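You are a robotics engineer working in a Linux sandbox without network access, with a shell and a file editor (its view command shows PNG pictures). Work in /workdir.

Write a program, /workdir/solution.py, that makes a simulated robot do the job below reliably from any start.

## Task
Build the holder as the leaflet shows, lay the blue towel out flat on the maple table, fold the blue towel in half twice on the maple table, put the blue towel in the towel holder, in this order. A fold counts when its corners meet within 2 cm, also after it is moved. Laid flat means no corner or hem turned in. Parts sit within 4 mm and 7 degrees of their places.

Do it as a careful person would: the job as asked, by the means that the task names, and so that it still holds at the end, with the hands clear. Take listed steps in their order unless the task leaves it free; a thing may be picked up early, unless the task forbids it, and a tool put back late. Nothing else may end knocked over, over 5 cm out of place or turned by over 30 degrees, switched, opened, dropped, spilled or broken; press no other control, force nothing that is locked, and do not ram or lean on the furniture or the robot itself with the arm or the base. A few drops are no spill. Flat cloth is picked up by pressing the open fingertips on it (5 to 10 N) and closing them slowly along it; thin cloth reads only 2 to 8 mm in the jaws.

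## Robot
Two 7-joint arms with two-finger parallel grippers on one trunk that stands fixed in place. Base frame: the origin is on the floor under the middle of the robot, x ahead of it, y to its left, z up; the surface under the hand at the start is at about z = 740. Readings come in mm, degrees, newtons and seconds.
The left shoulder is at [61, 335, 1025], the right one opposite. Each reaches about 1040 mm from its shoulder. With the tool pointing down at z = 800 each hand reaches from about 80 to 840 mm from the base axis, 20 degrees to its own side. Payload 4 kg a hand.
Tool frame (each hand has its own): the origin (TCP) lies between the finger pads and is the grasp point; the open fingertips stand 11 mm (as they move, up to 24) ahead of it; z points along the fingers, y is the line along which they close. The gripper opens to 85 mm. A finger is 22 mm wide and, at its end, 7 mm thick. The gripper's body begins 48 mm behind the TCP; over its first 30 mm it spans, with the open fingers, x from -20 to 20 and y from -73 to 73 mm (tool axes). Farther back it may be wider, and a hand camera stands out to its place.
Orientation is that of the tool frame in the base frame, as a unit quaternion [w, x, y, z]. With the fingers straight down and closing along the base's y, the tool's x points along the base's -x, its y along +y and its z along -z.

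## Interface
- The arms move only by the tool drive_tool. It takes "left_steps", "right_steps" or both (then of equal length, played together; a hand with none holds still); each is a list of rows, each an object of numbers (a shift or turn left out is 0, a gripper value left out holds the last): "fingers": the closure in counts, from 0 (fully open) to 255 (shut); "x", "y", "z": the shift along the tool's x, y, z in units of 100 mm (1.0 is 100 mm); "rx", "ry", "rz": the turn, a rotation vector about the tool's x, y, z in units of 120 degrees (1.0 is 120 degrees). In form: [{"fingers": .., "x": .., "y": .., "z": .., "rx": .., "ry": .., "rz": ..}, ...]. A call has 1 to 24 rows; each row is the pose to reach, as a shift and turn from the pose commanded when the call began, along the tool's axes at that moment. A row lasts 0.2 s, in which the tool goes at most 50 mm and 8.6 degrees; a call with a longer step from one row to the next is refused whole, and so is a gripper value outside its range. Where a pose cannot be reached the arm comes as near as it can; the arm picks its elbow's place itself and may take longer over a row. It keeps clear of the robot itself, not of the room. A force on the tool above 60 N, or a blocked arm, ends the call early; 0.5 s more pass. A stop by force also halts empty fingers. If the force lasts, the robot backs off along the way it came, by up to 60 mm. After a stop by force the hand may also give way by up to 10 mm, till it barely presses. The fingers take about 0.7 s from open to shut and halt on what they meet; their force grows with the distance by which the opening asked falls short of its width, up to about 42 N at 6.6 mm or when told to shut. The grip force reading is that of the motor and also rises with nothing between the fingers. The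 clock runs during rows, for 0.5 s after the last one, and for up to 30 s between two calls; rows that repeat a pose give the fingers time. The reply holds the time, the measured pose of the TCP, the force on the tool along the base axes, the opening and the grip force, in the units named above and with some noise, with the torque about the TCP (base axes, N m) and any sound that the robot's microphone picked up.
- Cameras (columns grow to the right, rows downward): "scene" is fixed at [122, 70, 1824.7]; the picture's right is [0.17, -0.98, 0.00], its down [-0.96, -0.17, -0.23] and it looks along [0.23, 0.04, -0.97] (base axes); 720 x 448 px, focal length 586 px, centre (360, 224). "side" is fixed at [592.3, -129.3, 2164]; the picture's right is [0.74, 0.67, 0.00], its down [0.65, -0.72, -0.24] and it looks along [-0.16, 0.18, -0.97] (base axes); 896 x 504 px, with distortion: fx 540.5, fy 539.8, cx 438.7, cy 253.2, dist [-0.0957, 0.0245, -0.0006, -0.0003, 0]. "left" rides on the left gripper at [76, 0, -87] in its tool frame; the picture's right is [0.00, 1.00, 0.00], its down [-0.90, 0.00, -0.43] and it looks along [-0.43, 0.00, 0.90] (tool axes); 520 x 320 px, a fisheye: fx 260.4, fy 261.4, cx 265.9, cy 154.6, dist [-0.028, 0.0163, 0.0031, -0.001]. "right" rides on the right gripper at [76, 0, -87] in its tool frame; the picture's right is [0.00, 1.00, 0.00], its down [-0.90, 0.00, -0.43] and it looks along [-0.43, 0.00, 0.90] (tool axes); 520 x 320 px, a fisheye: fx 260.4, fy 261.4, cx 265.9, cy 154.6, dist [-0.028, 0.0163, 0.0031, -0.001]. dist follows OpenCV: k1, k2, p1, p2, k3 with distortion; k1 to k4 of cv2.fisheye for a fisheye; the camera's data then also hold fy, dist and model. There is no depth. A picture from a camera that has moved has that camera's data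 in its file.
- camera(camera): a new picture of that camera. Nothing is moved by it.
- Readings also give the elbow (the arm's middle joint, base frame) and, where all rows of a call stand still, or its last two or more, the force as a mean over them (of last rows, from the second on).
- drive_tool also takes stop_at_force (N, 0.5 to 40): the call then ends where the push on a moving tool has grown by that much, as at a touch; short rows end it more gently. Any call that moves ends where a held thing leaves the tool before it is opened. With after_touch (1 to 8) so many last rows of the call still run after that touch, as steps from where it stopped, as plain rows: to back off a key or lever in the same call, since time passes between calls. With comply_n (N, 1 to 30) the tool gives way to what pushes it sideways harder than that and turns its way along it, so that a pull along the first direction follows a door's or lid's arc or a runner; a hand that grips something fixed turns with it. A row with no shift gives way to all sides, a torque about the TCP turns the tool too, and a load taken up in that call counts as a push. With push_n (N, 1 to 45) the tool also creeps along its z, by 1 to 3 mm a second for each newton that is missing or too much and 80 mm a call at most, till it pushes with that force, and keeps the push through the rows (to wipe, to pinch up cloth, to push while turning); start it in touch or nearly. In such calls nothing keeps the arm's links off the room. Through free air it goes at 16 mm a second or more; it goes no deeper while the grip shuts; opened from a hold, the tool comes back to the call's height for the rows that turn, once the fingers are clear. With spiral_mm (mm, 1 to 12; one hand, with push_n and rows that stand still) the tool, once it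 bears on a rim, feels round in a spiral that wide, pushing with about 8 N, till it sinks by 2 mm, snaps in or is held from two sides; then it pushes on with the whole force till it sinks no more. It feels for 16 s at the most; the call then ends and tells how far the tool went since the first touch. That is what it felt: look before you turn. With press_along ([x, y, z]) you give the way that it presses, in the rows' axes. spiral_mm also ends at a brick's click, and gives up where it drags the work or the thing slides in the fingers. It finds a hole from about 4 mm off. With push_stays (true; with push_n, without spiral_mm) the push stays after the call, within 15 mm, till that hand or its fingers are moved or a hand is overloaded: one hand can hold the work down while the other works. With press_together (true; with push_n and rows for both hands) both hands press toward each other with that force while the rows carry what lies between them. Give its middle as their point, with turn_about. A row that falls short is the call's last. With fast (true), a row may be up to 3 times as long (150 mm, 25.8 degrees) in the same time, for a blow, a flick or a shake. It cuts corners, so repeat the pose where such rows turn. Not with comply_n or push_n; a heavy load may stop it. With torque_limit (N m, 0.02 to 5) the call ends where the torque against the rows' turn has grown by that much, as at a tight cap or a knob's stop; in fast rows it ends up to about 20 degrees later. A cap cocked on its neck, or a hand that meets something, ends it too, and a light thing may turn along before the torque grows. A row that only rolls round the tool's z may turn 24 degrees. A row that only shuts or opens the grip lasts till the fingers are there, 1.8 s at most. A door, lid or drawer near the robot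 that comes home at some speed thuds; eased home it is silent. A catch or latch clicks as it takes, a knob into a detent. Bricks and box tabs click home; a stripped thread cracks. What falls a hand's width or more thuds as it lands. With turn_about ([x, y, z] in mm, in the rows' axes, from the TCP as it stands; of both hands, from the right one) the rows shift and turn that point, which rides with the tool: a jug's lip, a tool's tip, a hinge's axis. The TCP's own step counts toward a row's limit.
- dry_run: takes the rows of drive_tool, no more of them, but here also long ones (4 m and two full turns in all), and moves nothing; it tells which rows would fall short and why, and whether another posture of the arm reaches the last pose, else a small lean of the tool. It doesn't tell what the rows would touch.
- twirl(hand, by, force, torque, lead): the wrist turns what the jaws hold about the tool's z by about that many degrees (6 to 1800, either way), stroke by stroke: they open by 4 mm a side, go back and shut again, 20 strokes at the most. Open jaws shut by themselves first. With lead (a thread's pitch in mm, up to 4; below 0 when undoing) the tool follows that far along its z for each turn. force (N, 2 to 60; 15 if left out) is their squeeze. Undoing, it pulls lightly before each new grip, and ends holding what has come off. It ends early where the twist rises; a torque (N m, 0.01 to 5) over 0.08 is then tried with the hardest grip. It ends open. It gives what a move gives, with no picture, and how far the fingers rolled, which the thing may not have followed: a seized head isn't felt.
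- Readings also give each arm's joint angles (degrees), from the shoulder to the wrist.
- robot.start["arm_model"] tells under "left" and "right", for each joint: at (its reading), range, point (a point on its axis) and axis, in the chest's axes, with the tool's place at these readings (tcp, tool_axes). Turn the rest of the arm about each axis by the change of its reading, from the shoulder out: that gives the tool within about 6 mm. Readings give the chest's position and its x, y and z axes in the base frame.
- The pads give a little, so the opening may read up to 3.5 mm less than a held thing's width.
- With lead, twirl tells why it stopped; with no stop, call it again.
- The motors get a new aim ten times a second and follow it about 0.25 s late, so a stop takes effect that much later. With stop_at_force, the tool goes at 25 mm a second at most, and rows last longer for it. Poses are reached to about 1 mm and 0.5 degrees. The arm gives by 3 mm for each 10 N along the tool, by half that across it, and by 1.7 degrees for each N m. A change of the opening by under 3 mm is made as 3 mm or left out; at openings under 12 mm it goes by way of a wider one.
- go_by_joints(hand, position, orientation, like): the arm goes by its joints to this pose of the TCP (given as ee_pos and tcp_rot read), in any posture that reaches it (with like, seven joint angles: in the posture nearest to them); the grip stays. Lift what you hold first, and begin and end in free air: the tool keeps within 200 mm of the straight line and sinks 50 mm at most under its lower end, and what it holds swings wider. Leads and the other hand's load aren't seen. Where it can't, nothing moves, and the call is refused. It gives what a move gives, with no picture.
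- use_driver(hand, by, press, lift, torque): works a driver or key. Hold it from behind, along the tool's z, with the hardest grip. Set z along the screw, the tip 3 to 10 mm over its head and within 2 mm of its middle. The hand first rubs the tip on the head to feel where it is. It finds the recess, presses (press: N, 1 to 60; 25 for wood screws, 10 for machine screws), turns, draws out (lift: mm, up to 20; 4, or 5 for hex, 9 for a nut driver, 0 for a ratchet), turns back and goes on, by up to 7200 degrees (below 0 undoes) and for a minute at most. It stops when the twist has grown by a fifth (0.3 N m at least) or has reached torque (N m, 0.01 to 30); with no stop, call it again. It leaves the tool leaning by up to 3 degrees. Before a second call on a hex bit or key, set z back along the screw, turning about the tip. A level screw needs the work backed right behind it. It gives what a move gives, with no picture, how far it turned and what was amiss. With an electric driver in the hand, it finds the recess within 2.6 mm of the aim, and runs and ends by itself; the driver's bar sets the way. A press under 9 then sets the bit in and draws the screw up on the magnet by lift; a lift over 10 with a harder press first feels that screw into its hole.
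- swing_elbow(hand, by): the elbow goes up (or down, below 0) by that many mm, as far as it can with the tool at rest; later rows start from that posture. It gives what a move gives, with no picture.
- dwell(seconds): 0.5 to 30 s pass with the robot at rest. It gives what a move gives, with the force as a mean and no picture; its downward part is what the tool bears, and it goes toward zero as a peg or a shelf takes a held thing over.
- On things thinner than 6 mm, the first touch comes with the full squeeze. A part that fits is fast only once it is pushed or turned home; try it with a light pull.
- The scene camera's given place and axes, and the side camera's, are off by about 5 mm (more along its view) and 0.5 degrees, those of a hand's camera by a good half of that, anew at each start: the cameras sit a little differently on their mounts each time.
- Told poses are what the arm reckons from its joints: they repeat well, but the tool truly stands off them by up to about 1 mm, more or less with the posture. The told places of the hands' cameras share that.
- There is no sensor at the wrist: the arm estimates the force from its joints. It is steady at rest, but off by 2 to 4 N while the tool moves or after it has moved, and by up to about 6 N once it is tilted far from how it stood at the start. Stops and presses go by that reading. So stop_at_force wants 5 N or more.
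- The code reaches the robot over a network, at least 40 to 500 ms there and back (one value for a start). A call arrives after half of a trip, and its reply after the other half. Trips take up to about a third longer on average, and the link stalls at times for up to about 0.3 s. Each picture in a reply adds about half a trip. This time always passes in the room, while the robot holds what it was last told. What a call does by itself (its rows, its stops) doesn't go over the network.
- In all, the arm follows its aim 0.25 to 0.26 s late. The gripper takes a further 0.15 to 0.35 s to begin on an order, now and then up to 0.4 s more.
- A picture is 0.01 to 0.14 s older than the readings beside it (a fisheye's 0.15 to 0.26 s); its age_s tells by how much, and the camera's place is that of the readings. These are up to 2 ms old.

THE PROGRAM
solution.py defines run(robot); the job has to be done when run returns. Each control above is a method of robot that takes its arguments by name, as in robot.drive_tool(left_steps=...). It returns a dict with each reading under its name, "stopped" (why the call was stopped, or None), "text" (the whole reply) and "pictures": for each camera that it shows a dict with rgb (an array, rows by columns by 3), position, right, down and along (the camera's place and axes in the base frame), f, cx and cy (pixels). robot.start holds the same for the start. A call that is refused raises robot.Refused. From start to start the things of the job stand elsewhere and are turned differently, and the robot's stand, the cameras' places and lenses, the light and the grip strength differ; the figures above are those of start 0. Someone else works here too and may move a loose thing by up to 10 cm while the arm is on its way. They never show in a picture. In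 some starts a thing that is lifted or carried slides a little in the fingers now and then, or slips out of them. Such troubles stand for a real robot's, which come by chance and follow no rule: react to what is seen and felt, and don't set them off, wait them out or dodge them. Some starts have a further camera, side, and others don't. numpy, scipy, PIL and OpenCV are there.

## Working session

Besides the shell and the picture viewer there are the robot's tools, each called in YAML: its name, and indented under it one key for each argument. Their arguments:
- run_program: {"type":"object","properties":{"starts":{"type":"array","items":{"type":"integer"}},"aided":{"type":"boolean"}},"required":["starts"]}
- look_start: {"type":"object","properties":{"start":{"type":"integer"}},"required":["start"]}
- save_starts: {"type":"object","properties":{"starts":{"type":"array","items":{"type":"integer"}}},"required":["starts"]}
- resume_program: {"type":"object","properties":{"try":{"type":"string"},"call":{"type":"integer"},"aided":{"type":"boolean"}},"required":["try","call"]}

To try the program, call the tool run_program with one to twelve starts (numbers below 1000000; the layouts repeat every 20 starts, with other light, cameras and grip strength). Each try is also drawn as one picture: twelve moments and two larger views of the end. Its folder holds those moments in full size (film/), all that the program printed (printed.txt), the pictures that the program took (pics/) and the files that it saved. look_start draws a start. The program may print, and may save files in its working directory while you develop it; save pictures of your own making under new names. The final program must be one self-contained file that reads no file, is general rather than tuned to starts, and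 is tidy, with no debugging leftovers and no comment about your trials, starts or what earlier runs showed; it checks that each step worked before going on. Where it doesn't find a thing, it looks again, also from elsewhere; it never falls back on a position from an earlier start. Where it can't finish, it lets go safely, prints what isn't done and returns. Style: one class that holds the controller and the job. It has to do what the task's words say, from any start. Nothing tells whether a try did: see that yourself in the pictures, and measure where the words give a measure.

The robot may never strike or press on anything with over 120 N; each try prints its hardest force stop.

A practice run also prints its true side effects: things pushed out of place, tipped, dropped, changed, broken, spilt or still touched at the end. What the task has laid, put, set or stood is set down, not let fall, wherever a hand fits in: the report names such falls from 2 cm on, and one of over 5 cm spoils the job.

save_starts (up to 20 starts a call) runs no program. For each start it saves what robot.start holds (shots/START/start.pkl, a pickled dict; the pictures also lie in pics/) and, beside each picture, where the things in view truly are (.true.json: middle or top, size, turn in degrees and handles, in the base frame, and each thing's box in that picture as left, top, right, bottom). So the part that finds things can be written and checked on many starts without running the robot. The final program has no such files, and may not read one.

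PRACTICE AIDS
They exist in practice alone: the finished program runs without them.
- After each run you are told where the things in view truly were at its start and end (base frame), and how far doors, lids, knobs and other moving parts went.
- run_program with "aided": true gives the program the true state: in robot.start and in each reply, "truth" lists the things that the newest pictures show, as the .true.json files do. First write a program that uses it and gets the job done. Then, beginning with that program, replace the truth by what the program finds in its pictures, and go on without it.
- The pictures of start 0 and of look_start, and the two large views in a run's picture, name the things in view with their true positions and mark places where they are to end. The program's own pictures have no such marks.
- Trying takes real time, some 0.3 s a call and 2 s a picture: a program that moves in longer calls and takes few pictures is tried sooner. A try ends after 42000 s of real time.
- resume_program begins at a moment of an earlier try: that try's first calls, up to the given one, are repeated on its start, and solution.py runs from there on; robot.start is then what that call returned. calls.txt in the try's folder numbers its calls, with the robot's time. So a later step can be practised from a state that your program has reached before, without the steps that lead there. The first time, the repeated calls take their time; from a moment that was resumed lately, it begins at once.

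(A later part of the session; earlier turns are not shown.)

```bash
cd /workdir; sed -n 285,330p src/a_head.py; cat src/c_see.py
```

```text
    An end has its xy, its score, and the ways along the hem and into the cloth.
    """
    corners = own_corners(towel)
    for length, order in zip(TOWEL, (1, -1)):
        ends = [SimpleNamespace(xy=corner.xy, score=corner.score, along=corner.hems[::order][0], into=corner.hems[::order][1])
                for corner in corners]
        for end in ends:
            runs = (towel.outline - end.xy) @ end.along - 0.6 * abs((towel.outline - end.xy) @ end.into)
            xy = towel.outline[runs.argmax()]
            back = unit(end.xy - xy)
            tip = SimpleNamespace(xy=xy, score=0.4, along=back, into=heading(wrap(bearing(back) + 90, bearing(end.into), 180)))
            yield length, runs.max(), end, next(
                (other for other in ends if other.score > 0.6 and np.linalg.norm(other.xy - xy) < 25
                 and other.along @ tip.along > 0.8 and other.into @ tip.into > 0.7), tip)


def four_sides(points):
    """The corners of four straight sides along an outline, anticlockwise from near right.

    Also gives how far the outline strays from these sides, and how far it stays from each corner.
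    """
    corners = cv2.boxPoints(cv2.minAreaRect(points.astype(np.float32))).astype(float)
    for _ in range(2):
        lines = []
        for a, b in zip(corners, np.roll(corners, -1, 0)):
            across = unit([a[1] - b[1], b[0] - a[0]])
            along, off = (points - a) @ (b - a) / np.sum((b - a) ** 2), (points - a) @ across
            side = (abs(along - 0.5) < 0.44) & (abs(off) < 25)
            slope, start = np.polyfit(along[side], off[side], 1) if side.sum() > 10 else (0, 0)
            lines.append(np.cross([*(a + start * across), 1], [*(b + (start + slope) * across), 1]))
        meetings = np.cross(np.roll(lines, 1, 0), lines)
        corners = meetings[:, :2] / meetings[:, 2:]
    corners = np.array(sorted(corners, key=lambda corner: bearing(corner - corners.mean(0))))
    strays = [abs(cv2.pointPolygonTest(shape.astype(np.float32), tuple(map(float, point)), True))
              for shape, others in ((corners, points), (points, corners)) for point in others]
    return corners, max(strays), np.array(strays[-4:])


def measures(towel, size, stray):
    """Whether the towel lies as an oblong of this size, from which its outline strays by no more than this."""
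    return towel.stray < stray and np.all(abs(towel.sides - [*size, *size]) < stray + 3)


def striped_middle(towel, xy, across):
    """The point near xy that the top layer's stripes show to be midway between its long hems."""

    # ------------------------------------------------------------------ seeing

    def look(self, hand):
        return self.develop(hand, self.robot.camera(camera=hand)['pictures'][hand], self.width(hand))

    def develop(self, hand, picture, width=OPEN):
        """Turn a hand camera's picture into a view with maps of the materials in it."""
        rgb = picture['rgb'].astype(np.float32)
        view = SimpleNamespace(
            hand=hand, told=np.array(picture['position'], float),
            told_axes=np.array([picture['right'], picture['down'], picture['along']], float).T,
            focal=np.array([picture['f'], picture['fy']]), centre=np.array([picture['cx'], picture['cy']]),
            dist=np.array(picture['dist'], float), grey=cv2.GaussianBlur(rgb.mean(2), (0, 0), 0.7))
        self.aim(view)
        x, y = np.meshgrid(*((np.arange(n) - c) / f for n, c, f in zip(rgb.shape[1::-1], view.centre, view.focal)))
        angle = radius = np.hypot(x, y) + 1e-9
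        for _ in range(3):
            angle = radius / np.polyval([*view.dist[::-1], 1], angle ** 2)
        view.rays = np.dstack([x * np.sin(angle) / radius, y * np.sin(angle) / radius, np.cos(angle)])
        if width > OPEN - 5:
            fingers = (y > 0.56) | ((y > 0.12) & (abs(x) > 0.30) & (abs(x) < 0.28 + 1.7 * y))
        else:
            fingers = (abs(x) < 0.1) | ((y > 0.07) & (abs(x) < 0.23)) | (y > 0.27)
        view.free = (~fingers & (radius < 0.97)).astype(np.float32)
        view.free[[0, 1, -2, -1]] = 0
        red, green, blue = np.moveaxis(np.log(cv2.GaussianBlur(rgb, (0, 0), 0.8) + 4), -1, 0)
        warm, cool = red - green, blue - green
        table = (overhead(view, view.free, TABLE) > 0.99) & (abs(GRID[..., 0] - 390) < 170)
        light, peak, *tones = (overhead(view, image, TABLE)[table]
                               for image in (green, cv2.dilate(rgb.max(2), np.ones((3, 3))), warm, cool))
        maple = (light > np.percentile(light, 80) - 0.35) & (peak < 252) & (tones[1] < -0.15)
        if maple.sum() > self.tint[hand][0]:
            self.tint[hand] = maple.sum(), *(np.median(tone[maple]) for tone in tones)
        warm, cool = warm - self.tint[hand][1], cool - self.tint[hand][2]
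        redness = warm + 0.45 * cool        # shadows leave this as it is
        level = np.percentile(view.grey[view.free > 0], 75)
        lit = np.clip((view.grey / level - 0.12) / 0.15, 0, 1)
        view.walnut = np.clip((redness - 0.075) / 0.04, -1, 1) * lit * view.free
        slope = np.hypot(np.hypot(*np.gradient(np.log(view.grey + 0.1 * level))),
                         np.hypot(*np.gradient(np.clip(redness, -0.02, 0.17))) * 5 * lit)
        view.ridge = (slope / np.hypot(cv2.dilate(slope, np.ones((5, 5))), 0.05)) ** 2 * view.free
        view.blueness = cool - warm         # 0 on the table, 0.4 on white and over 1 on the towel's blue
        striped = cv2.morphologyEx((view.blueness > 0.7).astype(np.uint8), cv2.MORPH_CLOSE, disc(17))
        view.coloured = view.free * ((cv2.dilate(rgb[..., 0], disc(3)) < 250) | (striped > 0))      # glare hides the colour
        return view

    def aim(self, view):
        """Place the view's camera by what is known of its mount."""
        shift, turn = self.mount[view.hand][:3], self.mount[view.hand][3:]
        view.place = view.told + view.told_axes @ shift
        view.axes = view.told_axes @ Rotation.from_rotvec(turn, degrees=True).as_matrix()

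    def edges(self, view, thing, others, span):
        """The part's visible outline points, their normals, and how many pixels off the edge is found."""
        points, normals = outline(thing, view.place)
        step = normals * np.linalg.norm(points - view.place, axis=1, keepdims=True) / view.focal[0]
        offsets = np.arange(-span - 1, span + 1.1, 0.5)
        probes = points[:, None] + offsets[:, None] * step[:, None]
        keep = sample(view, view.free, probes).min(1) > 0.99
        for other in others:
            keep &= ~hits(other, view.place, points + 3 * step) & ~hits(other, view.place, points)
        profile = sample(view, view.grey, probes)
        rise = (profile[:, 2:] - profile[:, :-2]) / (profile.mean(1, keepdims=True) + 15)
        peak = np.argmax((rise * np.exp(-(offsets[1:-1] / span) ** 2 / 2))[:, 1:-1], 1) + 1
        before, top, after = (rise[np.arange(len(rise)), peak + k] for k in (-1, 0, 1))
        found = offsets[peak + 1] + 0.25 * np.clip((after - before) / np.maximum(2 * top - before - after, 1e-6), -2, 2)
        return points[keep], normals[keep], found[keep], np.clip(top[keep] / 0.12, 0, 1) ** 2

    def fit(self, thing, views, others=(), calibrate=False, spans=(9, 6, 4, 3, 2.5, 2.5)):
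        """Move the part, and if asked the camera's mount, onto the edges seen. Gives the share that fits."""
        hand, share = views[0].hand, 0.0
        spread = np.array([30, 30, 10, 1, 3, 3, 3, 0.3, 0.3, 0.3])      # part, edge blur, camera shift and turn
        spread[3:] *= 1 if calibrate else 1e-3
        for span in spans:
            rows, found, weights = [], [], []
            for view in views:
                points, normals, offsets, strength = self.edges(view, thing, others, span)
                rays = points - view.place
                gain = normals * view.focal[0] / np.linalg.norm(rays, axis=1, keepdims=True)
                rows.append(np.column_stack([
                    gain[:, :2], np.radians(np.cross(points - thing.middle, gain)[:, 2]), np.ones(len(gain)),
                    -gain @ view.axes, -np.radians(np.cross(rays, gain)) @ view.axes]))
                found.append(offsets)
                weights.append(strength)
            rows, found, weights = np.vstack(rows), np.concatenate(found), np.concatenate(weights)
            if len(found) < 20:
                return 0.0
            prior = np.concatenate([np.zeros(4), -self.mount[hand] * calibrate])
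            error = found
            for width in (span, span / 2, span / 4, span / 4):
                weighted = rows.T * weights / (1 + (error / width) ** 2)
                change = np.linalg.solve(weighted @ rows + np.diag(spread ** -2.0),
                                         weighted @ found + prior * spread ** -2.0)
                error = found - rows @ change
            vars(thing).update(vars(standing(BASE, thing.middle[:2] + change[:2], TABLE, thing.yaw + change[2])))
            if calibrate:
                self.mount[hand] = self.mount[hand] + change[4:]
                for view in views:
                    self.aim(view)
            share = float(np.mean((abs(error) < 1.2) & (weights > 0.1)))
        return share

    def see_slats(self, views):
        """The loose slats that show in the views."""
        grooves = [standing(GROOVE, local(self.base, 0, side * GROOVE_OFFSET), TABLE + BASE[2] - GROOVE[2], self.base.yaw)
                   for side in (-1, 1)]
        table = standing((600, 1110, 0), (420, self.base.middle[1] + 305), TABLE, 0)
        known = [self.slat_place(name) for name in self.seated]
        sizes, found = [SIDE, SIDE, CROSS][len(known):], []
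        while sizes:
            for view in views:
                rays = view.rays @ view.axes.T
                ground = view.place[:2] + rays[..., :2] * (TABLE - view.place[2]) / np.minimum(rays[..., 2:], -0.01)
                on_base, *others = (hits(thing, view.place, view.place + rays)
                                    for thing in (self.base, *grooves, *known, *found))
                new = view.free * inside(table, ground) * ~np.any(others, 0)
                plain = sum(cv2.erode(new * region, np.ones((5, 5))) for region in (on_base, ~on_base))
                maps = np.dstack([np.where(on_base, 0.5, view.walnut) * new, (view.ridge - 0.3) * plain])
                view.unexplained = cv2.GaussianBlur(maps.astype(np.float32), (0, 0), 0.6)
            score, slat = best_slat(sizes, views)
            self.say(slat and f'  see{len(views)} {score:.2f} {slat.size[0]} {slat.middle} {slat.yaw:.0f} up{slat.axes[:, 2] * 10}' or 'none', [])
            if score < 0.3:
                break
            slat.score = score
            found.append(slat)
            sizes.remove(slat.size)
        return found

    def towel_in(self, views, z=TABLE + 2):
        """The towel's outline and top views of what all views agree on at this height; None if it does not show."""
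        tones = [np.where(overhead(view, view.coloured, z) > 0.99, overhead(view, view.blueness, z), np.nan) for view in views]
        low, high = (np.nan_to_num(extreme.reduce(tones)) for extreme in (np.fmin, np.fmax))
        pale = np.clip((low - 0.2) / 0.1, 0, 1)
        near = cv2.dilate((high > 0.8).astype(np.uint8), disc(23))
        _, labels = cv2.connectedComponents(near * (pale > 0.5))
        areas = np.bincount(labels[high > 0.8], minlength=2)[1:]
        if areas.max() * CELL ** 2 < 5000:
            return None
        cloth = (labels == areas.argmax() + 1) & (low > 0.35 * cv2.dilate(low, disc(5)))
        cloth = cv2.morphologyEx(cloth.astype(np.uint8), cv2.MORPH_CLOSE, disc(9))
        shape = max(cv2.findContours(cloth, cv2.RETR_EXTERNAL, cv2.CHAIN_APPROX_NONE)[0], key=len)
        outline = GRID[shape[:, 0, 1], shape[:, 0, 0]]
        corners, stray, gaps = four_sides(outline)
        return SimpleNamespace(
            blue=np.clip((low - 0.55) / 0.3, 0, 1), white=pale * np.clip((1 - high) / 0.3, 0, 1), cloth=cloth,
            other=(pale > 0.5) & (near == 0), outline=outline, corners=corners, stray=stray, gaps=gaps,
            sides=np.linalg.norm(corners - np.roll(corners, -1, 0), axis=1), middle=GRID[cloth > 0].mean(0),
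            share=cloth.sum() * CELL ** 2 / np.prod(TOWEL))
```

```bash
cd /workdir; cat src/e_towel.py; cat src/y_dev.py
```

```text
    # ------------------------------------------------------------------ handling the towel

    def towel_view(self, hand, y):
        xy = (470, y + 110) if hand == 'left' else (410, y - 110)
        return self.vantage(hand, xy, 1170, -180, 0, 14)

    def see_towel(self):
        """Look for the towel with both hands, beside the holder first, and note how much table is free for it."""
        holder = max(local(self.base, a * BASE[0] / 2, BASE[1] / 2)[1] for a in (-1, 1))
        apart = max(0, 300 - (self.at['left'] - self.at['right'])[1]) / 2
        for aside in (0, apart) if apart else ():
            self.go({hand: self.at[hand] + pose([0, side * aside, max(0, CLEAR - self.at[hand][2])], 0)
                     for hand, side in HANDS.items()})
        for y in holder + np.array([230, 30, 400]):
            for hand in sorted(HANDS, key=lambda hand: HANDS[hand] * (self.at[hand][1] - y)):
                self.travel({hand: self.towel_view(hand, y)}, widths={hand: OPEN}, hold=1)
            towel = self.towel_in([self.look(hand) for hand in HANDS])
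            if towel:
                board = cv2.erode(towel.other.astype(np.uint8), np.ones((5, 5))) > 0
                board &= (abs(GRID[..., 0] - 400) < 160) & (GRID[..., 1] > holder + 300)
                limit = GRID[board][:, 1].min(initial=self.lane[1] if self.lane else holder + 500)
                self.lane = holder, max(limit, holder + 430)
                return towel
        raise RuntimeError('the towel was not found')

    def footing(self, hand, xy, yaw, splay=0.0, z=TABLE):
        """The pose in which both fingertips touch down here, the wrist leaning to its own side or as its reach demands."""
        splay *= -HANDS[hand] * np.sin(np.radians(yaw))
        aims = [pose([*xy, z + 11 * abs(np.sin(np.radians(pitch)))], yaw, pitch)
                for pitch in sorted(range(-40, 41, 2), key=lambda pitch: abs(pitch - splay))]
        return next((aim for aim in aims if REACH[0] + 3 < self.posture(hand, aim)[1] < REACH[1] - 3), aims[0])

    def stroke(self, outward, start, end, push):
        """Shut or open the fingers along the cloth while they press on it; only the outward one moves, if there is one."""
        self.press(outward, push)
        rows = int(abs(end - start) / 4)
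        widths = np.interp(np.arange(1, rows + 4), [0, rows], [start, end])
        paths = {hand: [self.at[hand] + pose((drawn_back(width) - drawn_back(start)) * self.axes(hand)[:, 2]
                                             + np.append(way, abs(self.axes(hand)[2, 1])) * (width - start) / 2, 0)
                        for width in widths] for hand, way in outward.items()}
        if not self.play(paths, dict.fromkeys(outward, widths), push_n=push):
            self.grip(outward, end)

    def touch(self, aims, width):
        """Set the fingertips down at this opening, or the lower one if the hand leans along their closing line."""
        aims = {hand: aim + pose([0, 0, (width / 2 + 7) * abs(frame(*aim[3:])[2, 1])], 0) for hand, aim in aims.items()}
        self.travel({hand: aim + pose([0, 0, 45], 0) for hand, aim in aims.items()}, widths=dict.fromkeys(aims, width))
        self.go({hand: aim + pose(drawn_back(width) * frame(*aim[3:])[:, 2], 0) for hand, aim in aims.items()},
                step=8, stop_at_force=9)

    def pinch(self, aims, outward=None, width=PINCH, pause=0, rise=0, least=(1, 1)):
        """Pinch up a ridge of cloth with each hand; if one reads thinner than least, all are smoothed out again.

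        With pause, the fingers stop at that opening and rise off the table, so that an inner layer stays in the ridge.
        """
        outward = {hand: outward[hand] if outward else (0, 0) for hand in aims}
        self.touch(aims, width)
        self.cn('touch')
        self.stroke(outward, width, pause, 9 if pause else 7)
        low = {hand: self.at[hand] + pose([0, 0, 2], 0) for hand in aims}
        if pause:
            self.cn('tent')
            self.shift(aims, [0, 0, rise])
            widths = np.arange(pause - 5, -16, -5.0)
            self.play({hand: [self.at[hand] + pose((drawn_back(max(width, 0)) - drawn_back(pause)) * self.axes(hand)[:, 2], 0)
                              for width in widths] for hand in aims}, dict.fromkeys(aims, widths))
        self.shift(aims, [0, 0, 4], hold=2)
        self.cn('closed')
        if any(self.width(hand) < bulk for hand, bulk in zip(aims, least)):
            self.go(low)
            self.stroke(outward, 0, min(width + 16, OPEN), 5)
            raise InterruptedError(self.tip(next(iter(aims)))[:2])
        self.held.update(dict.fromkeys(aims, 1.0))
        self.shift(aims, [0, 0, 36], step=10)
        self.cn('lifted')

    def lay(self, ends, toward, drop, brush, start=1.0, low=22, taut=False):
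        """Bring the hanging towel down along a curve on which its lower hem trails over the table."""
        def curve(u, above=0):
            high = start * (1 - u)
            back = drop * high + brush * (0.2 * high + 0.8 * high ** 3) if taut else (drop + brush) * high ** 1.6
            return {hand: end + pose([*(-back * toward), drop * high + low * u + above], 0)
                    for hand, end in ends.items()}
        if start == 1:
            self.carry(curve(0, 25), step=22, ease=True, hold=3)
        self.go(curve(0), step=16)
        self.trace(curve, step=20, ease=True)

    def wipe(self, ends):
        """Let the hanging towel down in front of the table and draw it over the edge, which opens its lower hem."""
        for x, z, pitch in ((-10, 260, 28), (-20, 120, 30), (55, 120, 20), (135, 120, 0)):
            self.go({hand: pose([EDGE + x, end[1], TABLE + z], end[3], pitch) for hand, end in ends.items()},
                    step=20 if x < 0 else 14, ease=x < 0)

    def unpinch(self, ends, outward, width):
        """Set the pinched ridge down inward, so that the flap beyond it lies outward, and smooth it out."""
        self.held = {}
        self.go({hand: end + pose([*(-15 * outward[hand]), 3], 0) for hand, end in ends.items()}, step=6)
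        self.stroke({hand: 1.5 * way for hand, way in outward.items()}, 0, width, 4)
        self.shift(ends, [0, 0, 70], step=20)

    def corner_grip(self, hand, end, line, place):
        """The pose for pinching a hem's end, and the yaw that turns the hem onto the line at its new place."""
        xy = end.xy + INSET * end.into + (PINCH / 2 + 9 if end.score > 0.6 else 15) * end.along
        turn = wrap(bearing(-HANDS[hand] * line) - bearing(end.along))
        easy = (self.easy_yaw(hand, place) + self.easy_yaw(hand, xy) + turn) / 2
        yaw = wrap(bearing(line) + 90, easy, 180)
        return self.footing(hand, xy, yaw - turn), yaw

    def clearest_hem(self, towel, folded, rng):
        """The length of the hem to lift the towel by, and its end for each hand."""
        choices = []
        for length, shown, *pair in hems(towel):
            ends = dict(zip(HANDS, sorted(pair, key=lambda end: end.xy @ [0.7, -1])))
            merit = sum(end.score for end in pair) + min(shown / length, 1) + rng.normal(0, 0.03)
            merit += 0.4 * (length == TOWEL[0] and pair[0].into[0] < -0.5 and pair[1].score > 0.6)      # allows a wipe
            merit += 0.8 * (folded and length == TOWEL[1] and pair[0].into[1] < -0.5)       # a fold's open end
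            merit -= 0.7 * sum(pair[0].into @ into > 0.7 for into in self.lifted)           # has been tried
            merit -= 1.0 * (np.linalg.norm(pair[0].xy - pair[1].xy) < 160)                  # too short for two hands
            merit -= 2.0 * any(np.linalg.norm(end.xy - self.shoulder[hand][:2]) > 860 or end.xy[0] < EDGE + 5
                               for hand, end in ends.items())
            choices.append((merit, length, ends))
        return max(choices, key=lambda choice: choice[0])[1:]

    def toss(self, hand, aim, style=ANY_LAYER):
        """Lift the towel by one pinch and let it down on the free table."""
        self.use(hand)
        self.pinch({hand: aim}, None, *style)
        self.shift([hand], [0, 0, 370], step=20)
        self.cn('hung')
        for x, up, step in ((470, 400, 30), (350, 20, 20)):
            xy = x, self.lane[0] + 190
            self.go({hand: self.footing(hand, xy, wrap(aim[3], self.easy_yaw(hand, xy), 180), 0, TABLE + up)}, step=step, ease=True)
        self.let_go(hand, 30)

    def spread(self, length, ends, style):
        """Lift the towel by the ends of a hem, stretch that and lay the towel down; by one end if two hands do not fit."""
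        self.say(f'{length} ' + ' '.join(f'{c.xy} {c.score:.2f} a{bearing(c.along):.0f} i{bearing(c.into):.0f}' for c in ends.values()), [])
        line = np.array([0, 1] if length == TOWEL[0] else [-1, 0])
        toward = np.rint(heading(bearing(line) + wrap(bearing(ends['right'].into) - bearing(ends['right'].along)) + 180))
        drop, gap = sum(TOWEL) - length - INSET, length - 92
        middle = np.array([400, np.mean(self.lane)])
        place = middle + toward * 0.45 * drop
        grips = {hand: self.corner_grip(hand, end, line, place + HANDS[hand] * line * gap / 2) for hand, end in ends.items()}
        outward = {hand: -end.along for hand, end in ends.items()}
        first, second = sorted(HANDS, key=lambda hand: -ends[hand].score)
        apart = np.linalg.norm((grips['left'][0] - grips['right'][0])[:2])
        if apart < 112:
            aim = grips[first][0]
            hand = 'left' if aim[1] > 20 else 'right'
            return self.toss(hand, self.footing(hand, aim[:2], wrap(aim[3], self.easy_yaw(hand, aim), 180)), style)
        if apart < 200:
            self.use(first)
            self.pinch({first: grips[first][0]}, None, *style)
            outward[second] = 0, 0
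        self.pinch({hand: grips[hand][0] for hand in HANDS if hand not in self.held}, outward, *style)

        def held(xy, gap, up=0):
            return {hand: self.footing(hand, xy + side * line * gap / 2, grips[hand][1], 16) + pose([0, 0, up], 0)
                    for hand, side in HANDS.items()}
        self.carry(held(middle, min(gap, np.linalg.norm((self.at['left'] - self.at['right'])[:2])), drop + 25), step=25, ease=True)
        if not self.go(held(middle, gap, drop + 25), step=5, stop_at_force=6):
            gap = (self.at['left'] - self.at['right'])[:2] @ line - 4
        self.say(f'gap {gap:.0f}')
        self.raise_elbow('left')
        aims = held(place, gap)
        if toward[0] > 0:
            self.wipe(aims)
        self.lay(aims, toward, drop, 50, 0.47 if toward[0] > 0 else 1)
        self.unpinch(aims, {hand: side * line for hand, side in HANDS.items()}, style[0] + 6)
        self.lifted[-1] = -toward

    def open_out(self, towel, attempt, misses):
        """Make one move toward a flat towel; of one that an earlier move has left folded, take only the top layer."""
        folded = attempt > 0 and towel.share < 0.62
        length, ends = self.clearest_hem(towel, folded, np.random.default_rng(attempt))
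        self.lifted.append(ends['left'].into * (misses > 0))
        self.spread(length, ends, TOP_LAYER if folded and not misses else ANY_LAYER)
        if folded:
            self.lifted = []

    def smooth_corner(self, towel, index):
        """Pin the towel with one finger just inside a curled corner, and brush the curl outward with the other."""
        corner, width = towel.corners[index], min(2 * towel.gaps[index] + 22, OPEN)
        outward = unit(unit(corner - towel.corners[index - 1]) + unit(corner - towel.corners[index - 3]))
        xy = corner - (width - 4) * outward
        hand = 'left' if xy[1] > np.mean(self.lane) else 'right'
        yaw = wrap(bearing(outward) + 90, self.easy_yaw(hand, xy), 180)
        self.use(hand)
        self.touch({hand: self.footing(hand, xy, yaw) + pose([0, 0, 0], 0, 0, 3 * heading(yaw + 90) @ outward)}, 0)
        self.stroke({hand: outward}, 0, width, 5)
        self.shift([hand], [0, 0, 60], step=20)

    def crease_down(self, ends, toward, drop, brush, sweep=0):
        """Lay the towel down by its crease, let go, and sweep the crease over or draw the fingers off it."""
        self.lay(ends, toward, drop, brush, low=9, taut=True)
        self.cn('low')
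        self.grip(HANDS, 23)
        if sweep:
            self.shift(HANDS, [0, 0, 10], step=10)
            self.shift(HANDS, [*(sweep * toward), 10], step=10)
        self.go({hand: self.at[hand] + pose(-45 * self.axes(hand)[:, 2], 0) for hand in HANDS}, step=12)
        self.go({hand: pose(self.at[hand][:3] + [0, 0, 60], self.at[hand][3], self.at[hand][4] / 2) for hand in HANDS})
        self.cn('free')

    def fold_once(self, towel):
        """Pinch the line across the flat towel's middle at both its ends, lift it and lay the towel down doubled."""
        a, b, c, d = towel.corners
        grips, middle, turn = crease_grips(towel, (a + d) / 2, (b + c) / 2, (13.5, 13.5), (-180, 0), (0, 0))
        # Pinching askew takes out the shear with which the towel lies, so that its halves hang in line.
        askew = np.clip(2 * (np.linalg.norm(b - d) - np.linalg.norm(a - c)), -12, 12)
        self.say(f'askew {askew:.0f}', [])
        self.pinch({hand: aim + pose([0, 0, 0], askew) for hand, aim in placed(grips, middle + [0, 4], turn).items()})
        self.ply = self.width('left')
        drop = (TOWEL[0] - PINCH) / 2
        self.go(placed(grips, middle, turn, drop + 45), step=20)
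        self.cn('hung')
        self.crease_down(placed(grips, np.array([410, self.lane[0] + 125]), 0, 0, -30), heading(-90), drop + 15, 55)

    def fold_again(self, towel):
        """Fold the doubled towel in the same way, across the first fold.

        At the open end the fingers lean, so that their outer edges bite into both hems.
        """
        a, b, c, d = towel.corners
        right, left = (striped_middle(towel, (near + far) / 2, unit(far - near)) + [aside, 0]
                       for near, far, aside in ((a, b, self.BIAS[1]), (d, c, self.BIAS[0])))
        self.say(f'centre {right} {left} outline {(a + b) / 2} {(c + d) / 2} ply {self.ply}', [])
        grips, middle, turn = crease_grips(towel, right, left, (11.7, 15), (-360, -360), (18, 6))
        self.pinch(placed(grips, middle, turn), least=(self.ply + 0.8, 1))
        self.shift(HANDS, [0, 0, 125], step=20)
        self.cn('hung')
        self.lay_packet(grips)

    def lay_packet(self, grips):
        """Lay the hanging packet on the table the same way round as it will go into the holder."""
        self.crease_down(placed(grips, np.array([430, self.lane[0] + 135]), 180, 0, self.ROLL), heading(-90), 138, 35)

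    def lift_packet(self, towel):
        """Pin the packet just inside its crease, push the crease up against that finger with the other, and lift it."""
        a, b, c, d = towel.corners
        grips, middle, turn = crease_grips(towel, b + 30 * unit(c - b), a + 30 * unit(d - a), (18, 17), (-360, -360), (6, 6))
        turn, lean = wrap(turn, 180), 24
        outward, slant = heading(turn + 90), np.cos(np.radians(lean))
        self.pinch(placed(grips, middle + (10 + slant * PINCH / 2) * outward, turn, 0, lean),
                   dict.fromkeys(HANDS, slant * outward), least=(2.95, 2.95))
        self.go(placed(grips, middle, turn, 165), step=20)
        self.cn('hung')
        return grips

    def stow(self, towel):
        """Lay the packet into the holder over the left wall. If the holder is not seen, put it back and give False."""
        grips = self.lift_packet(towel)
        self.shift(HANDS, [0, 0, 45])
        self.carry(placed(grips, local(self.base, -18, 140), self.base.yaw + 180, 220), step=22, ease=True, hold=1)
        if not self.see_base([self.look('right')]):
            self.lay_packet(grips)
            self.find_base('right')
            return False
        self.say(f'base again {self.base.middle} {self.base.yaw:.1f}')
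        self.cn('over')
        ends = placed(grips, local(self.base, -18, -46), self.base.yaw + 180, BASE[2])
        self.crease_down(ends, heading(self.base.yaw - 90), 140, 45, 25)
        return True

    def lies_in_holder(self):
        """Whether the towel shows from above as a neat packet within the holder."""
        self.use('right')
        views = []
        for along in (-50, 20):
            self.travel({'right': self.vantage('right', local(self.base, along), 1120, self.base.yaw - 180, 0, 14)},
                        widths={'right': OPEN}, hold=1)
            views.append(self.look('right'))
        towel = self.towel_in(views, TABLE + BASE[2] + 6)
        self.begin('5', towel)
        return towel and measures(towel, PACKET, 9) and inside(self.base, towel.outline, 5).all()

    def fetch(self, towel):
        """Lift the towel off the holder by one pinch and let it down on the free table."""
        room = cv2.distanceTransform(towel.cloth, cv2.DIST_L2, 3)
        for name in self.seated:
            room[inside(self.slat_place(name), GRID, 35)] = 0
        xy = GRID[np.unravel_index(room.argmax(), room.shape)]
        yaw = wrap(self.base.yaw + 90, self.easy_yaw('right', xy), 180)
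        self.toss('right', self.footing('right', xy, yaw, 0, TABLE + BASE[2] * inside(self.base, xy, 20)))

    def pack_towel(self):
        """Flatten the towel, fold it twice and stow it, going on from how it is seen to lie after each move."""
        moves = misses = slack = 0          # moves counts the folds and the re-layings of the packet
        smoothed = np.zeros(4, bool)
        for attempt in range(40):
            towel = self.see_towel()
            before, moves = moves if misses < 3 else 0, 0
            try:
                if inside(self.base, towel.outline, -15).any():
                    self.begin('F', towel)
                    self.fetch(towel)
                elif measures(towel, FLAT, 32) and (towel.gaps * ~smoothed).max() > 9:
                    self.begin('S', towel)
                    corner = (towel.gaps * ~smoothed).argmax()
                    smoothed[corner] = True
                    self.smooth_corner(towel, corner)
                elif measures(towel, FLAT, 11 + slack):
                    self.begin('1', towel)
                    self.fold_once(towel)
                    moves, slack, self.lifted = 1, 0, []
                elif before == 1 and measures(towel, HALF, 17):
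                    self.begin('2', towel)
                    self.fold_again(towel)
                    moves = 2
                elif before > 1 and measures(towel, PACKET, 5.5 if before == 2 else 7):
                    self.begin('4', towel)
                    if self.stow(towel) and self.lies_in_holder():
                        return
                    moves = before
                elif before in (2, 3) and measures(towel, PACKET, 14):
                    self.begin('3', towel)
                    self.lay_packet(self.lift_packet(towel))
                    moves = before + 1
                else:
                    self.begin('O', towel)
                    slack = min(slack + measures(towel, FLAT, 14), 2)
                    smoothed[:] = False
                    self.open_out(towel, attempt, misses)
                misses = 0
            except (InterruptedError, RuntimeError):
                self.say('SLIPPED')
                moves, misses = before * (before > 1), misses % 3 + 1
                self.set_down()
        raise RuntimeError('the towel did not come to lie right')

    # ------------------------------------------------------------------ the job

    def run(self):
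        """Do the steps in their order; if one cannot be finished, let go and tell what is left."""
        steps = [('build the holder', self.build_holder), ('lay out, fold and stow the towel', self.pack_towel)]
        try:
            while steps:
                steps[0][1]()
                steps.pop(0)
        except (RuntimeError, InterruptedError, self.robot.Refused) as trouble:
            with suppress(RuntimeError, InterruptedError, self.robot.Refused):
                self.set_down()
            print(f'Not done: {"; ".join(name for name, _ in steps)} ({trouble}).')


import pickle, time, sys
np.set_printoptions(precision=1, suppress=True, linewidth=200)
class Spy:
    def __init__(s, robot):
        s.r = robot; s.Refused = robot.Refused; s.start = robot.start; s.n = 0; s.calls = 0; s.truth = robot.start.get('truth'); s.T = time.time(); s.last = None
        if 'left_ee_pos' not in s.start or 'chest position' not in s.start: s.start = s.dwell(seconds=0.5)
    def camera(s, camera):
        r = s.r.camera(camera=camera); s.n += 1; s.calls += 1; c = dict(r['pictures'][camera])
        if 'truth' in r: c['truth'] = s.truth = r['truth']
        c['reading'] = s.last and {k: v for k, v in s.last.items() if k not in ('pictures', 'text', 'arm_model', 'truth')}
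        pickle.dump(c, open(f'p{s.n:03d}_{camera}_{sys._getframe(2).f_code.co_name.replace("_", "")}.pkl', 'wb')); return r
    def __getattr__(s, name):
        def f(**k):
            r = getattr(s.r, name)(**k); s.calls += 1
            if 'left_ee_pos' in r: s.last = r
            with open('log.txt', 'a') as o: o.write(f"#{s.calls} {sys._getframe(1).f_code.co_name} { {a: b for a, b in k.items() if 'steps' not in a} } {r['text']}\n")
            return r
        return f
class Dev(TowelJob):
    def say(s, tag, hs=HANDS):
        r = s.reading
        with open('say.txt', 'a') as o: print(tag, f"#{s.robot.calls} t{r['clock']:.0f}({time.time()-s.robot.T:.0f})", (r['stopped'] or '')[:7], *[f"{h[0]}: {s.tip(h)} F{r[h+'_contact_force']} w{r[h+'_grip_width']}" for h in hs], file=o)
    inject = 0; rng = None
    def play(s, paths, widths=None, **k):
        h = next(iter(paths))
        if s.inject and h in s.held and s.held[h] > 2 and not k and not widths and len(paths[h]) > 4:
            s.rng = s.rng or np.random.default_rng(int(s.robot.start['left_ee_pos'][0] * 1000 + s.robot.start['pictures']['left']['f'] * 100))
            if s.rng.random() < 0.3:
                s.inject -= 1; i = int(s.rng.integers(2, len(paths[h]))); w = s.held.pop(h) + 6
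                TowelJob.play(s, {h: paths[h][:i + 1]}, {h: [0] * (i - 1) + [w + 12] * 2}); s.say('INJECT', [h]); s.held = {}
                raise InterruptedError(s.tip(h)[:2])
        return TowelJob.play(s, paths, widths, **k)
    def true(s, name, cam=None):
        if cam: s.robot.camera(cam)
        return [t for t in s.robot.truth if t['name'] == name]
    def layout(s):
        B = s.true('slat board')[0]['centre']
        L = [(360,461),(397,461),(392,469),(395,462),(367,467),(367,461),(390,461),(380,465),(380,415),(371,460),(369,470),(405,469),(380,468),(364,569),(359,466),(409,411),(384,466),(372,567),(396,462),(385,520)]
        return int(np.argmin(np.linalg.norm(np.array(L) - B[:2], axis=1)))
    def towel_in(s, views, *a):
        t = TowelJob.towel_in(s, views, *a); T = s.true('blue towel') if s.robot.truth else []
        m = f'SEE p{s.robot.n} ' + (f'stray {t.stray:.0f} gaps {t.gaps.round()} sides {t.sides.round()} mid {t.middle.round()}' if t else 'none')
        if T:
            C = np.array(T[0]['own_corners']); d = lambda i, j: round(float(np.linalg.norm(C[i] - C[j])))
            m += f" | open {T[0]['lies_open']} top {T[0]['top_z']:.0f} L {d(0,3)} {d(1,2)} S {d(0,1)} {d(2,3)} D {d(0,2)} {d(1,3)} {(C - [0,0,740]).astype(int).tolist()}".replace(', ', ',')
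        s.say(m, []); return t
    def cn(s, tag='', cam='scene'):
        r = s.robot.r.camera(camera=cam); T = [t for t in r['truth'] if t['name'] == 'blue towel']
        if not T: s.say(tag + ' unseen', []); return None
        C = np.array(T[0]['own_corners']); d = lambda i, j: round(float(np.linalg.norm(C[i] - C[j])))
        s.say(f"{tag} open {T[0]['lies_open']} top {T[0]['top_z']:.0f} L {d(0,3)} {d(1,2)} S {d(0,1)} {d(2,3)} D {d(0,2)} {d(1,3)} {(C - [0,0,740]).astype(int).tolist()}".replace(', ', ','), []); return C
    def load(s, mounts):
        s.mount = {h: np.array(m) for h, m in mounts.items()}; s.calibrated = set(HANDS); s.robot.truth = s.robot.r.camera(camera='scene')['truth']
        B = [t for t in s.true('towel holder') if 'centre' in t][0]; s.base = standing(BASE, B['centre'][:2], TABLE, B['yaw'] + 90)
```

```bash
cd /workdir; cat src/d_build.py
```

```text
    # ------------------------------------------------------------------ building the holder

    def slat_place(self, name):
        """Where a slat belongs on the base as last seen."""
        base, top = self.base, TABLE + BASE[2]
        if name == 'cross':
            return standing(CROSS, local(base, NOTCH_OFFSET), top, base.yaw + 90)
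        return standing(SIDE, local(base, 0, GROOVE_OFFSET if name == 'left' else -GROOVE_OFFSET), top - GROOVE[2], base.yaw)

    def see_base(self, views):
        """Find the base in the views, and with it the mount of a camera not yet calibrated. True if it was found."""
        view = views[-1]
        guesses = [(self.base.middle[:2], self.base.yaw)] if self.base else []
        for xy, yaw in chain(guesses, oblongs(overhead(view, view.walnut, TABLE + BASE[2]), BASE, 20, 0.4)):
            known, mount = self.base, self.mount[view.hand]
            self.base = standing(BASE, xy, TABLE, yaw)
            slats = [self.slat_place(name) for name in self.seated]
            if self.fit(self.base, views, slats, view.hand not in self.calibrated, (9, 9, 9, 6, 6, 4, 3, 2.5, 2.5)) > 0.7:
                return True
            self.base, self.mount[view.hand] = known, mount
            for other in views:
                self.aim(other)
        return False

    def find_base(self, hand, yaw=None):
        """Look for the base where it was, then from higher up along the table."""
        places = [(np.array([380.0, y]), 1180) for y in (-200, -50, -350, 150)]
        self.use(hand)
        for xy, height in ([(self.base.middle[:2], 1060)] if self.base else []) + places:
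            for _ in range(2):
                self.travel({hand: self.vantage(hand, xy, height, yaw)}, widths={} if self.held else {hand: OPEN}, hold=1)
                if not self.see_base([self.look(hand)]):
                    break
                if height < 1100 and np.linalg.norm(self.base.middle[:2] - xy) < 30:
                    return
                xy, height = self.base.middle[:2], 1060
        raise RuntimeError('the base of the holder was not found')

    def calibrate(self, hand):
        """Learn how the hand's camera sits from views of the base with the hand turned and shifted."""
        for _ in range(3):
            self.find_base(hand)
            views = []
            for yaw, across in ((-260, 0), (-180, 80), (-180, -80), (-100, 0)):
                aim = self.vantage(hand, local(self.base, 0, across), 1035, self.base.yaw + yaw)
                if self.reaches(hand, aim):
                    with suppress(RuntimeError):
                        self.travel({hand: aim}, hold=1)
                        views.append(self.look(hand))
            if len(views) > 1 and self.see_base(views):
                self.calibrated.add(hand)
                return
        raise RuntimeError('a camera could not be calibrated')

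    def inspect(self, slat):
        """Three views across a slat, from the hand that is nearer to it."""
        hand, xy = 'left' if slat.middle[1] > 0 else 'right', slat.middle[:2]
        self.use(hand)
        yaw = wrap(slat.yaw - 90, self.easy_yaw(hand, xy), 180)
        views = []
        for slant in (-21, 0, 21):
            self.travel({hand: self.vantage(hand, xy, 1030, yaw, slant, 14)}, widths={hand: OPEN}, hold=1)
            views.append(self.look(hand))
        return views

    def find_slat(self, size, near):
        """Look for a slat of this size near a place, then all along the table. Gives it and the others seen."""
        for spot in (near, *(np.array([380.0, y]) for y in (500, 300, 100, -100, -300))):
            hand = 'left' if spot[1] > 0 else 'right'
            self.use(hand)
            self.travel({hand: self.vantage(hand, spot, 1150, -180)}, widths={hand: OPEN}, hold=1)
            slats = self.see_slats([self.look(hand)]) or [standing(size, spot, TABLE, 0)]
            guess = min(slats, key=lambda slat: np.linalg.norm(slat.middle[:2] - spot))
            for _ in range(3):
                slats = self.see_slats(self.inspect(guess))
                slat = min((slat for slat in slats if slat.size == size), default=None,
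                           key=lambda slat: np.linalg.norm(slat.middle[:2] - near) - 400 * slat.score)
                if slat is None:
                    break
                if np.linalg.norm((slat.middle - guess.middle)[:2]) < 45 and abs(wrap(slat.yaw - guess.yaw, 0, 180)) < 20:
                    return slat, [other for other in slats if other is not slat]
                guess = slat
        raise RuntimeError('a slat was not found')

    def stand(self, size):
        """Where on the base the left hand leaves a slat for the right one."""
        return standing(size, local(self.base, 0, 50), TABLE + BASE[2], self.base.yaw)

    def plan(self, hand, slat, name, along=0.0):
        """The most upright grip on the slat's faces with which the hand brings it to its seat, else to the stand."""
        goals = [(name, False)] + [(name, True)] * (name == 'cross') if (hand, name) != ('left', 'right') else []
        for goals in (goals, [('stand', False)] * (hand == 'left')):
            for pitch, yaw, (goal, turned) in product(sorted(range(-36, 29, 2), key=abs), (-180, 0), goals):
                plan = SimpleNamespace(grip=pose([along, 0, slat.size[2] / 2 - BITE], yaw, pitch), size=slat.size,
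                                       goal=goal, turned=turned)
                tilts = (-6, 6) if goal in HANDS else (0,)
                aims = [self.holding(hand, thing, plan.grip) + pose([0, 0, up], 0, tilt)
                        for thing, some in ((slat, (0,)), (self.target(plan), tilts))
                        for up, tilt in product((-5, max(0, CARRY - foot(thing))), some)]
                if all(self.reaches(hand, aim, 5) and abs(self.posture(hand, aim)[0] - 180 - aim[3]) < 162 for aim in aims):
                    return plan
        return None

    def target(self, plan):
        seat = self.stand(plan.size) if plan.goal == 'stand' else self.slat_place(plan.goal)
        return standing(seat.size, seat.middle[:2], foot(seat), seat.yaw + 180 * plan.turned)

    def grasp(self, hand, thing, grip, width, depth):
        """Move in along the fingers and close on a slat that is this wide. True if the hand has it."""
        aim = self.holding(hand, thing, grip)
        back = pose(-frame(*aim[3:])[:, 2], 0)
        self.travel({hand: aim + (depth + 14) * back}, widths={hand: min(width + 14, OPEN)})
        if not self.go({hand: aim}, step=8, stop_at_force=10):
            self.go({hand: self.at[hand] + 3 * back})
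        if np.linalg.norm(self.at[hand][:3] - aim[:3]) < 8:
            self.grip([hand], 0)
            if abs(self.width(hand) - width) < 4.5:
                self.held[hand] = width - 6
                return True
        self.let_go(hand, width)
        return False

    def let_go(self, hand, width=SIDE[1]):
        self.grip([hand], min(width + 14, OPEN))
        self.shift([hand], -(BITE + 25) * self.axes(hand)[:, 2], step=25)

    def lift(self, hand, thing):
        """Raise a grasped slat to where it clears the others and the towel."""
        self.shift([hand], [0, 0, CARRY + 25 - foot(thing)], step=14, ease=True)

    def crowding(self, slat, others):
        """The direction in which a lying slat has to move for the fingers to fit beside it, if any."""
        across = heading(slat.yaw + 90)
        for side, other in product((1, -1), others):
            beside = slat.middle[:2] + side * np.outer(np.arange(0, slat.size[2] / 2 + 42, 4), across)
            if other.axes[2, 2] > 0.7 and inside(other, beside, 6).any():
                return -side * across
        return None

    def nudge(self, hand, slat, toward):
        """Press on the slat, on its upper edge if it stands steeply, and drag it."""
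        steep = abs(slat.axes[2, 2]) > 0.6
        spot = slat.middle + slat.axes @ (np.sign(slat.axes[2]) * slat.size / 2 * [0, 1, steep])
        aim = pose(spot + [*(4 * toward * steep), 0], wrap(slat.yaw, self.easy_yaw(hand, spot), 180))
        self.travel({hand: aim + pose([0, 0, 20], 0)}, widths={hand: 0})
        self.go({hand: aim - pose([0, 0, 10], 0)}, step=4, stop_at_force=6)
        self.shift([hand], [*(toward * (70 if steep else 45)), 0], step=3, push_n=8 if steep else 12)
        self.shift([hand], [0, 0, 40])

    def turn_upright(self, giver, taker, slat, name, end):
        """Pick a lying slat up by its edges and pass it to the other hand. Gives that hand's plan."""
        side, face = 1 if taker == 'left' else -1, np.sign(slat.axes[2, 1])
        meeting = standing(slat.size, (410, self.base.middle[1] + 215), CARRY,
                           20 * side + 90 * (1 + face * side), 0, 45 * face)
        depth = 4 + drawn_back(slat.size[2])
        for along, pitch, yaw in product((32 * end, -32 * end), sorted(range(-20, 21, 4), key=abs), (-180, 0)):
            edges = pose([along, -face * depth, 0], yaw, pitch, -90 * face * np.cos(np.radians(yaw)))
            plan = self.plan(taker, meeting, name, -along)
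            if plan and all(self.reaches(giver, self.holding(giver, thing, edges), -35) for thing in (slat, meeting)):
                break
        else:
            return None
        if not self.grasp(giver, slat, edges, slat.size[2], depth):
            return None
        self.lift(giver, slat)
        self.go({giver: self.holding(giver, meeting, edges)}, step=30, ease=True)
        taken = self.grasp(taker, meeting, plan.grip, SIDE[1], BITE + 25)
        if not taken:
            self.go({giver: self.holding(giver, standing(slat.size, meeting.middle[:2], TABLE - 2, meeting.yaw, 0, 90 * face), edges)},
                    step=8, stop_at_force=9)
        self.let_go(giver, slat.size[2])
        self.use(taker)
        return plan if taken else None

    def approach(self, hand, plan):
        """Carry the held slat to the base, and see where the base is now."""
        over = standing(plan.size, local(self.base, 45, 135), CARRY, self.target(plan).yaw)
        for _ in range(2):
            self.untangle(hand)
            if self.go({hand: self.holding(hand, over, plan.grip)}, step=35, ease=True, hold=1):
                break
        if not self.see_base([self.look(hand)]):
            self.find_base(hand, self.at[hand][3])
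        self.say(f'base {self.base.middle[:2]} {self.base.yaw:.2f}', [hand])

    def seat_slat(self, hand, plan):
        """Lower the held slat into its place by feel. True if it is there."""
        seat = self.target(plan)
        depth = rim = {'cross': 48.0, 'stand': 0.0}.get(plan.goal, GROOVE[2])

        def aim(along, across, height, tilt=0.0):
            xy = local(seat, along + seat.size[2] / 2 * np.sin(np.radians(tilt)), across)
            return self.holding(hand, standing(seat.size, xy, foot(seat) + rim + height, seat.yaw, tilt), plan.grip)

        def lower(along, across=0.0, end=-depth - 3):
            """Come down at this offset till the slat bears, and tell how far under the rim that is."""
            self.go({hand: aim(along, across, end)}, step=4, stop_at_force=9)
            return aim(0, 0, 0)[2] - self.tip(hand)[2]

        def hop(sunk, along):
            self.play({hand: [self.at[hand] + pose([0, 0, 2], 0), aim(along, 0, 2 - sunk)]})
            return lower(along)

        if plan.goal == 'stand':
            self.go({hand: aim(0, 0, 30)}, step=30, ease=True)
            lower(0, 0, -12)
            return True
        aside = 17 * np.sign((self.base.middle - seat.middle)[:2] @ heading(seat.yaw + 90))
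        for lead, wide in ((1, 3.5), (-1, 5.0), (1, 7.0), (-1, 9.0)):
            self.go({hand: aim(7 * lead, aside, 30)}, step=30, ease=True)
            # Setting the slat down beside its seat levels it in the fingers and gives the rim's height.
            rim -= lower(7 * lead, aside, -14)
            self.say(f'rim {rim:.1f}', [hand])
            self.shift([hand], [0, 0, 4])
            sweep = np.interp(np.arange(15), [0, 7, 12, 14], [-wide, wide, -wide, 0])
            if plan.goal == 'cross':
                self.play({hand: [aim(7 * lead, -wide, 3), *(aim(7 * lead, across, -3.5) for across in sweep)]})
                sunk = lower(7 * lead)
                self.say(f'swept {sunk:.1f}', [hand])
                if 4 < sunk < 19:       # only one end is in its notch
                    self.play({hand: [aim(7 * lead, 1.5 * across, -sunk - 3.5) for across in sweep]})
                    sunk = lower(7 * lead)
                    self.say(f'swept again {sunk:.1f}', [hand])
                offsets = SEARCH if sunk > 16 else ()
            else:
                back, tilt = -lead * 3 * wide, lead * 6
                self.play({hand: [aim(back, -wide, 3, tilt), *(aim(back, across, -3.5, tilt) for across in sweep),
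                                  aim(back, 0, -8, tilt), aim(back / 2, 0, -8, tilt), aim(0, 0, -8, tilt),
                                  aim(lead, 0, -8, tilt / 2)]})
                sunk = lower(lead)
                self.say(f'swept {sunk:.1f}', [hand])
                offsets = lead * np.arange(3.5, 14, 2.5) if sunk > 3 else ()
            for along in offsets:
                if sunk < depth - 2.5:
                    sunk = hop(sunk, along)
                    self.say(f'hop {along} {sunk:.1f}', [hand])
            if sunk >= depth - 2.5:
                return True
            self.shift([hand], [0, 0, 2 * max(sunk, 0) + 12], step=10)
            self.approach(hand, plan)
            seat = self.target(plan)
        self.go({hand: aim(0, aside, 30)}, step=30, ease=True)
        lower(0, aside, -14)
        return False

    def sits(self, hand, name):
        """Whether the slat's upper edge is felt at its proper height near both ends."""
        seat = self.slat_place(name)
        for along in (-65, 65):
            xy = local(seat, along)
            aim = self.footing(hand, xy, wrap(seat.yaw, self.at[hand][3], 180), 0, foot(seat) + seat.size[2])
            self.go({hand: aim + pose([0, 0, 20], 0)}, widths={hand: 0}, hold=2)
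            self.go({hand: aim - pose([0, 0, 8], 0)}, step=3, stop_at_force=8)
            self.press([hand], 12)
            off = self.tip(hand)[2] - aim[2]
            self.say(f'top {name} {off:.1f}', [hand])
            self.shift([hand], [0, 0, 25])
            if not -8 < off < 3.5:
                return False
        return True

    def pick_slat(self, name, slat, others, misses):
        """Take the slat as it stands or lies, or else move it to lie better. Gives the hand that has it and its plan."""
        hand, other = ('left', 'right') if slat.middle[1] > 120 else ('right', 'left')
        on_base = inside(self.base, slat.middle[:2])
        away = self.crowding(slat, others + [self.slat_place(seated) for seated in self.seated])
        self.use(hand)
        if slat.axes[2, 2] > 0.96 and misses % 3 < 2:
            plan = self.plan(hand, slat, name)
            if not plan or not self.grasp(hand, slat, plan.grip, SIDE[1], BITE):
                return hand, None
            if on_base and slat.size == SIDE:
                self.shift([hand], [0, 0, TABLE + BASE[2] + 30 - foot(slat)], step=14, ease=True)
            else:
                self.lift(hand, slat)
                self.approach(hand, plan)
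            return hand, plan
        if abs(slat.axes[2, 2]) < 0.6 and away is None and misses % 3 < 2:
            plan = self.turn_upright(hand, other, slat, name, (-1) ** misses)
            if plan:
                self.approach(other, plan)
            return other, plan
        rising = slat.axes[:2, 2] * np.sign(slat.axes[2, 2])
        if away is None and 0.1 < abs(slat.axes[2, 2]) < 0.98:
            away = -unit(rising)
        elif away is None:
            away = heading(wrap(slat.yaw, 0, 180) - 90 * np.sign(slat.middle[1] - self.base.middle[1] - 200))
        self.nudge(hand, slat, away)
        return hand, None

    def install(self, name):
        """Bring a slat to its seat, wherever it stands or has fallen."""
        size, near, misses, passed = self.slat_place(name).size, np.array([380.0, 540.0]), 0, False
        for _ in range(16):
            if passed or inside(self.base, near, 40):
                self.find_base('right')
            slat, others = (self.stand(size), []) if passed else self.find_slat(size, near)
            misses = misses + 1 if np.linalg.norm(slat.middle[:2] - near) < 6 and not passed else 0
            near, passed = slat.middle[:2], False
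            try:
                hand, plan = self.pick_slat(name, slat, others, misses)
                if plan:
                    there = self.seat_slat(hand, plan)
                    near, misses, passed = self.tip(hand)[:2], -1, plan.goal == 'stand'
                    self.let_go(hand)
                    if there and not passed and self.sits(hand, name):
                        return self.seated.append(name)
            except InterruptedError as slip:
                near, misses = slip.args[0], -1
                self.say('SLIPPED')
                self.set_down()
        raise RuntimeError('a slat did not go into its place')

    def build_holder(self):
        for hand in ('right', 'left'):
            self.calibrate(hand)
        for name in ('right', 'left', 'cross'):
            self.install(name)
```

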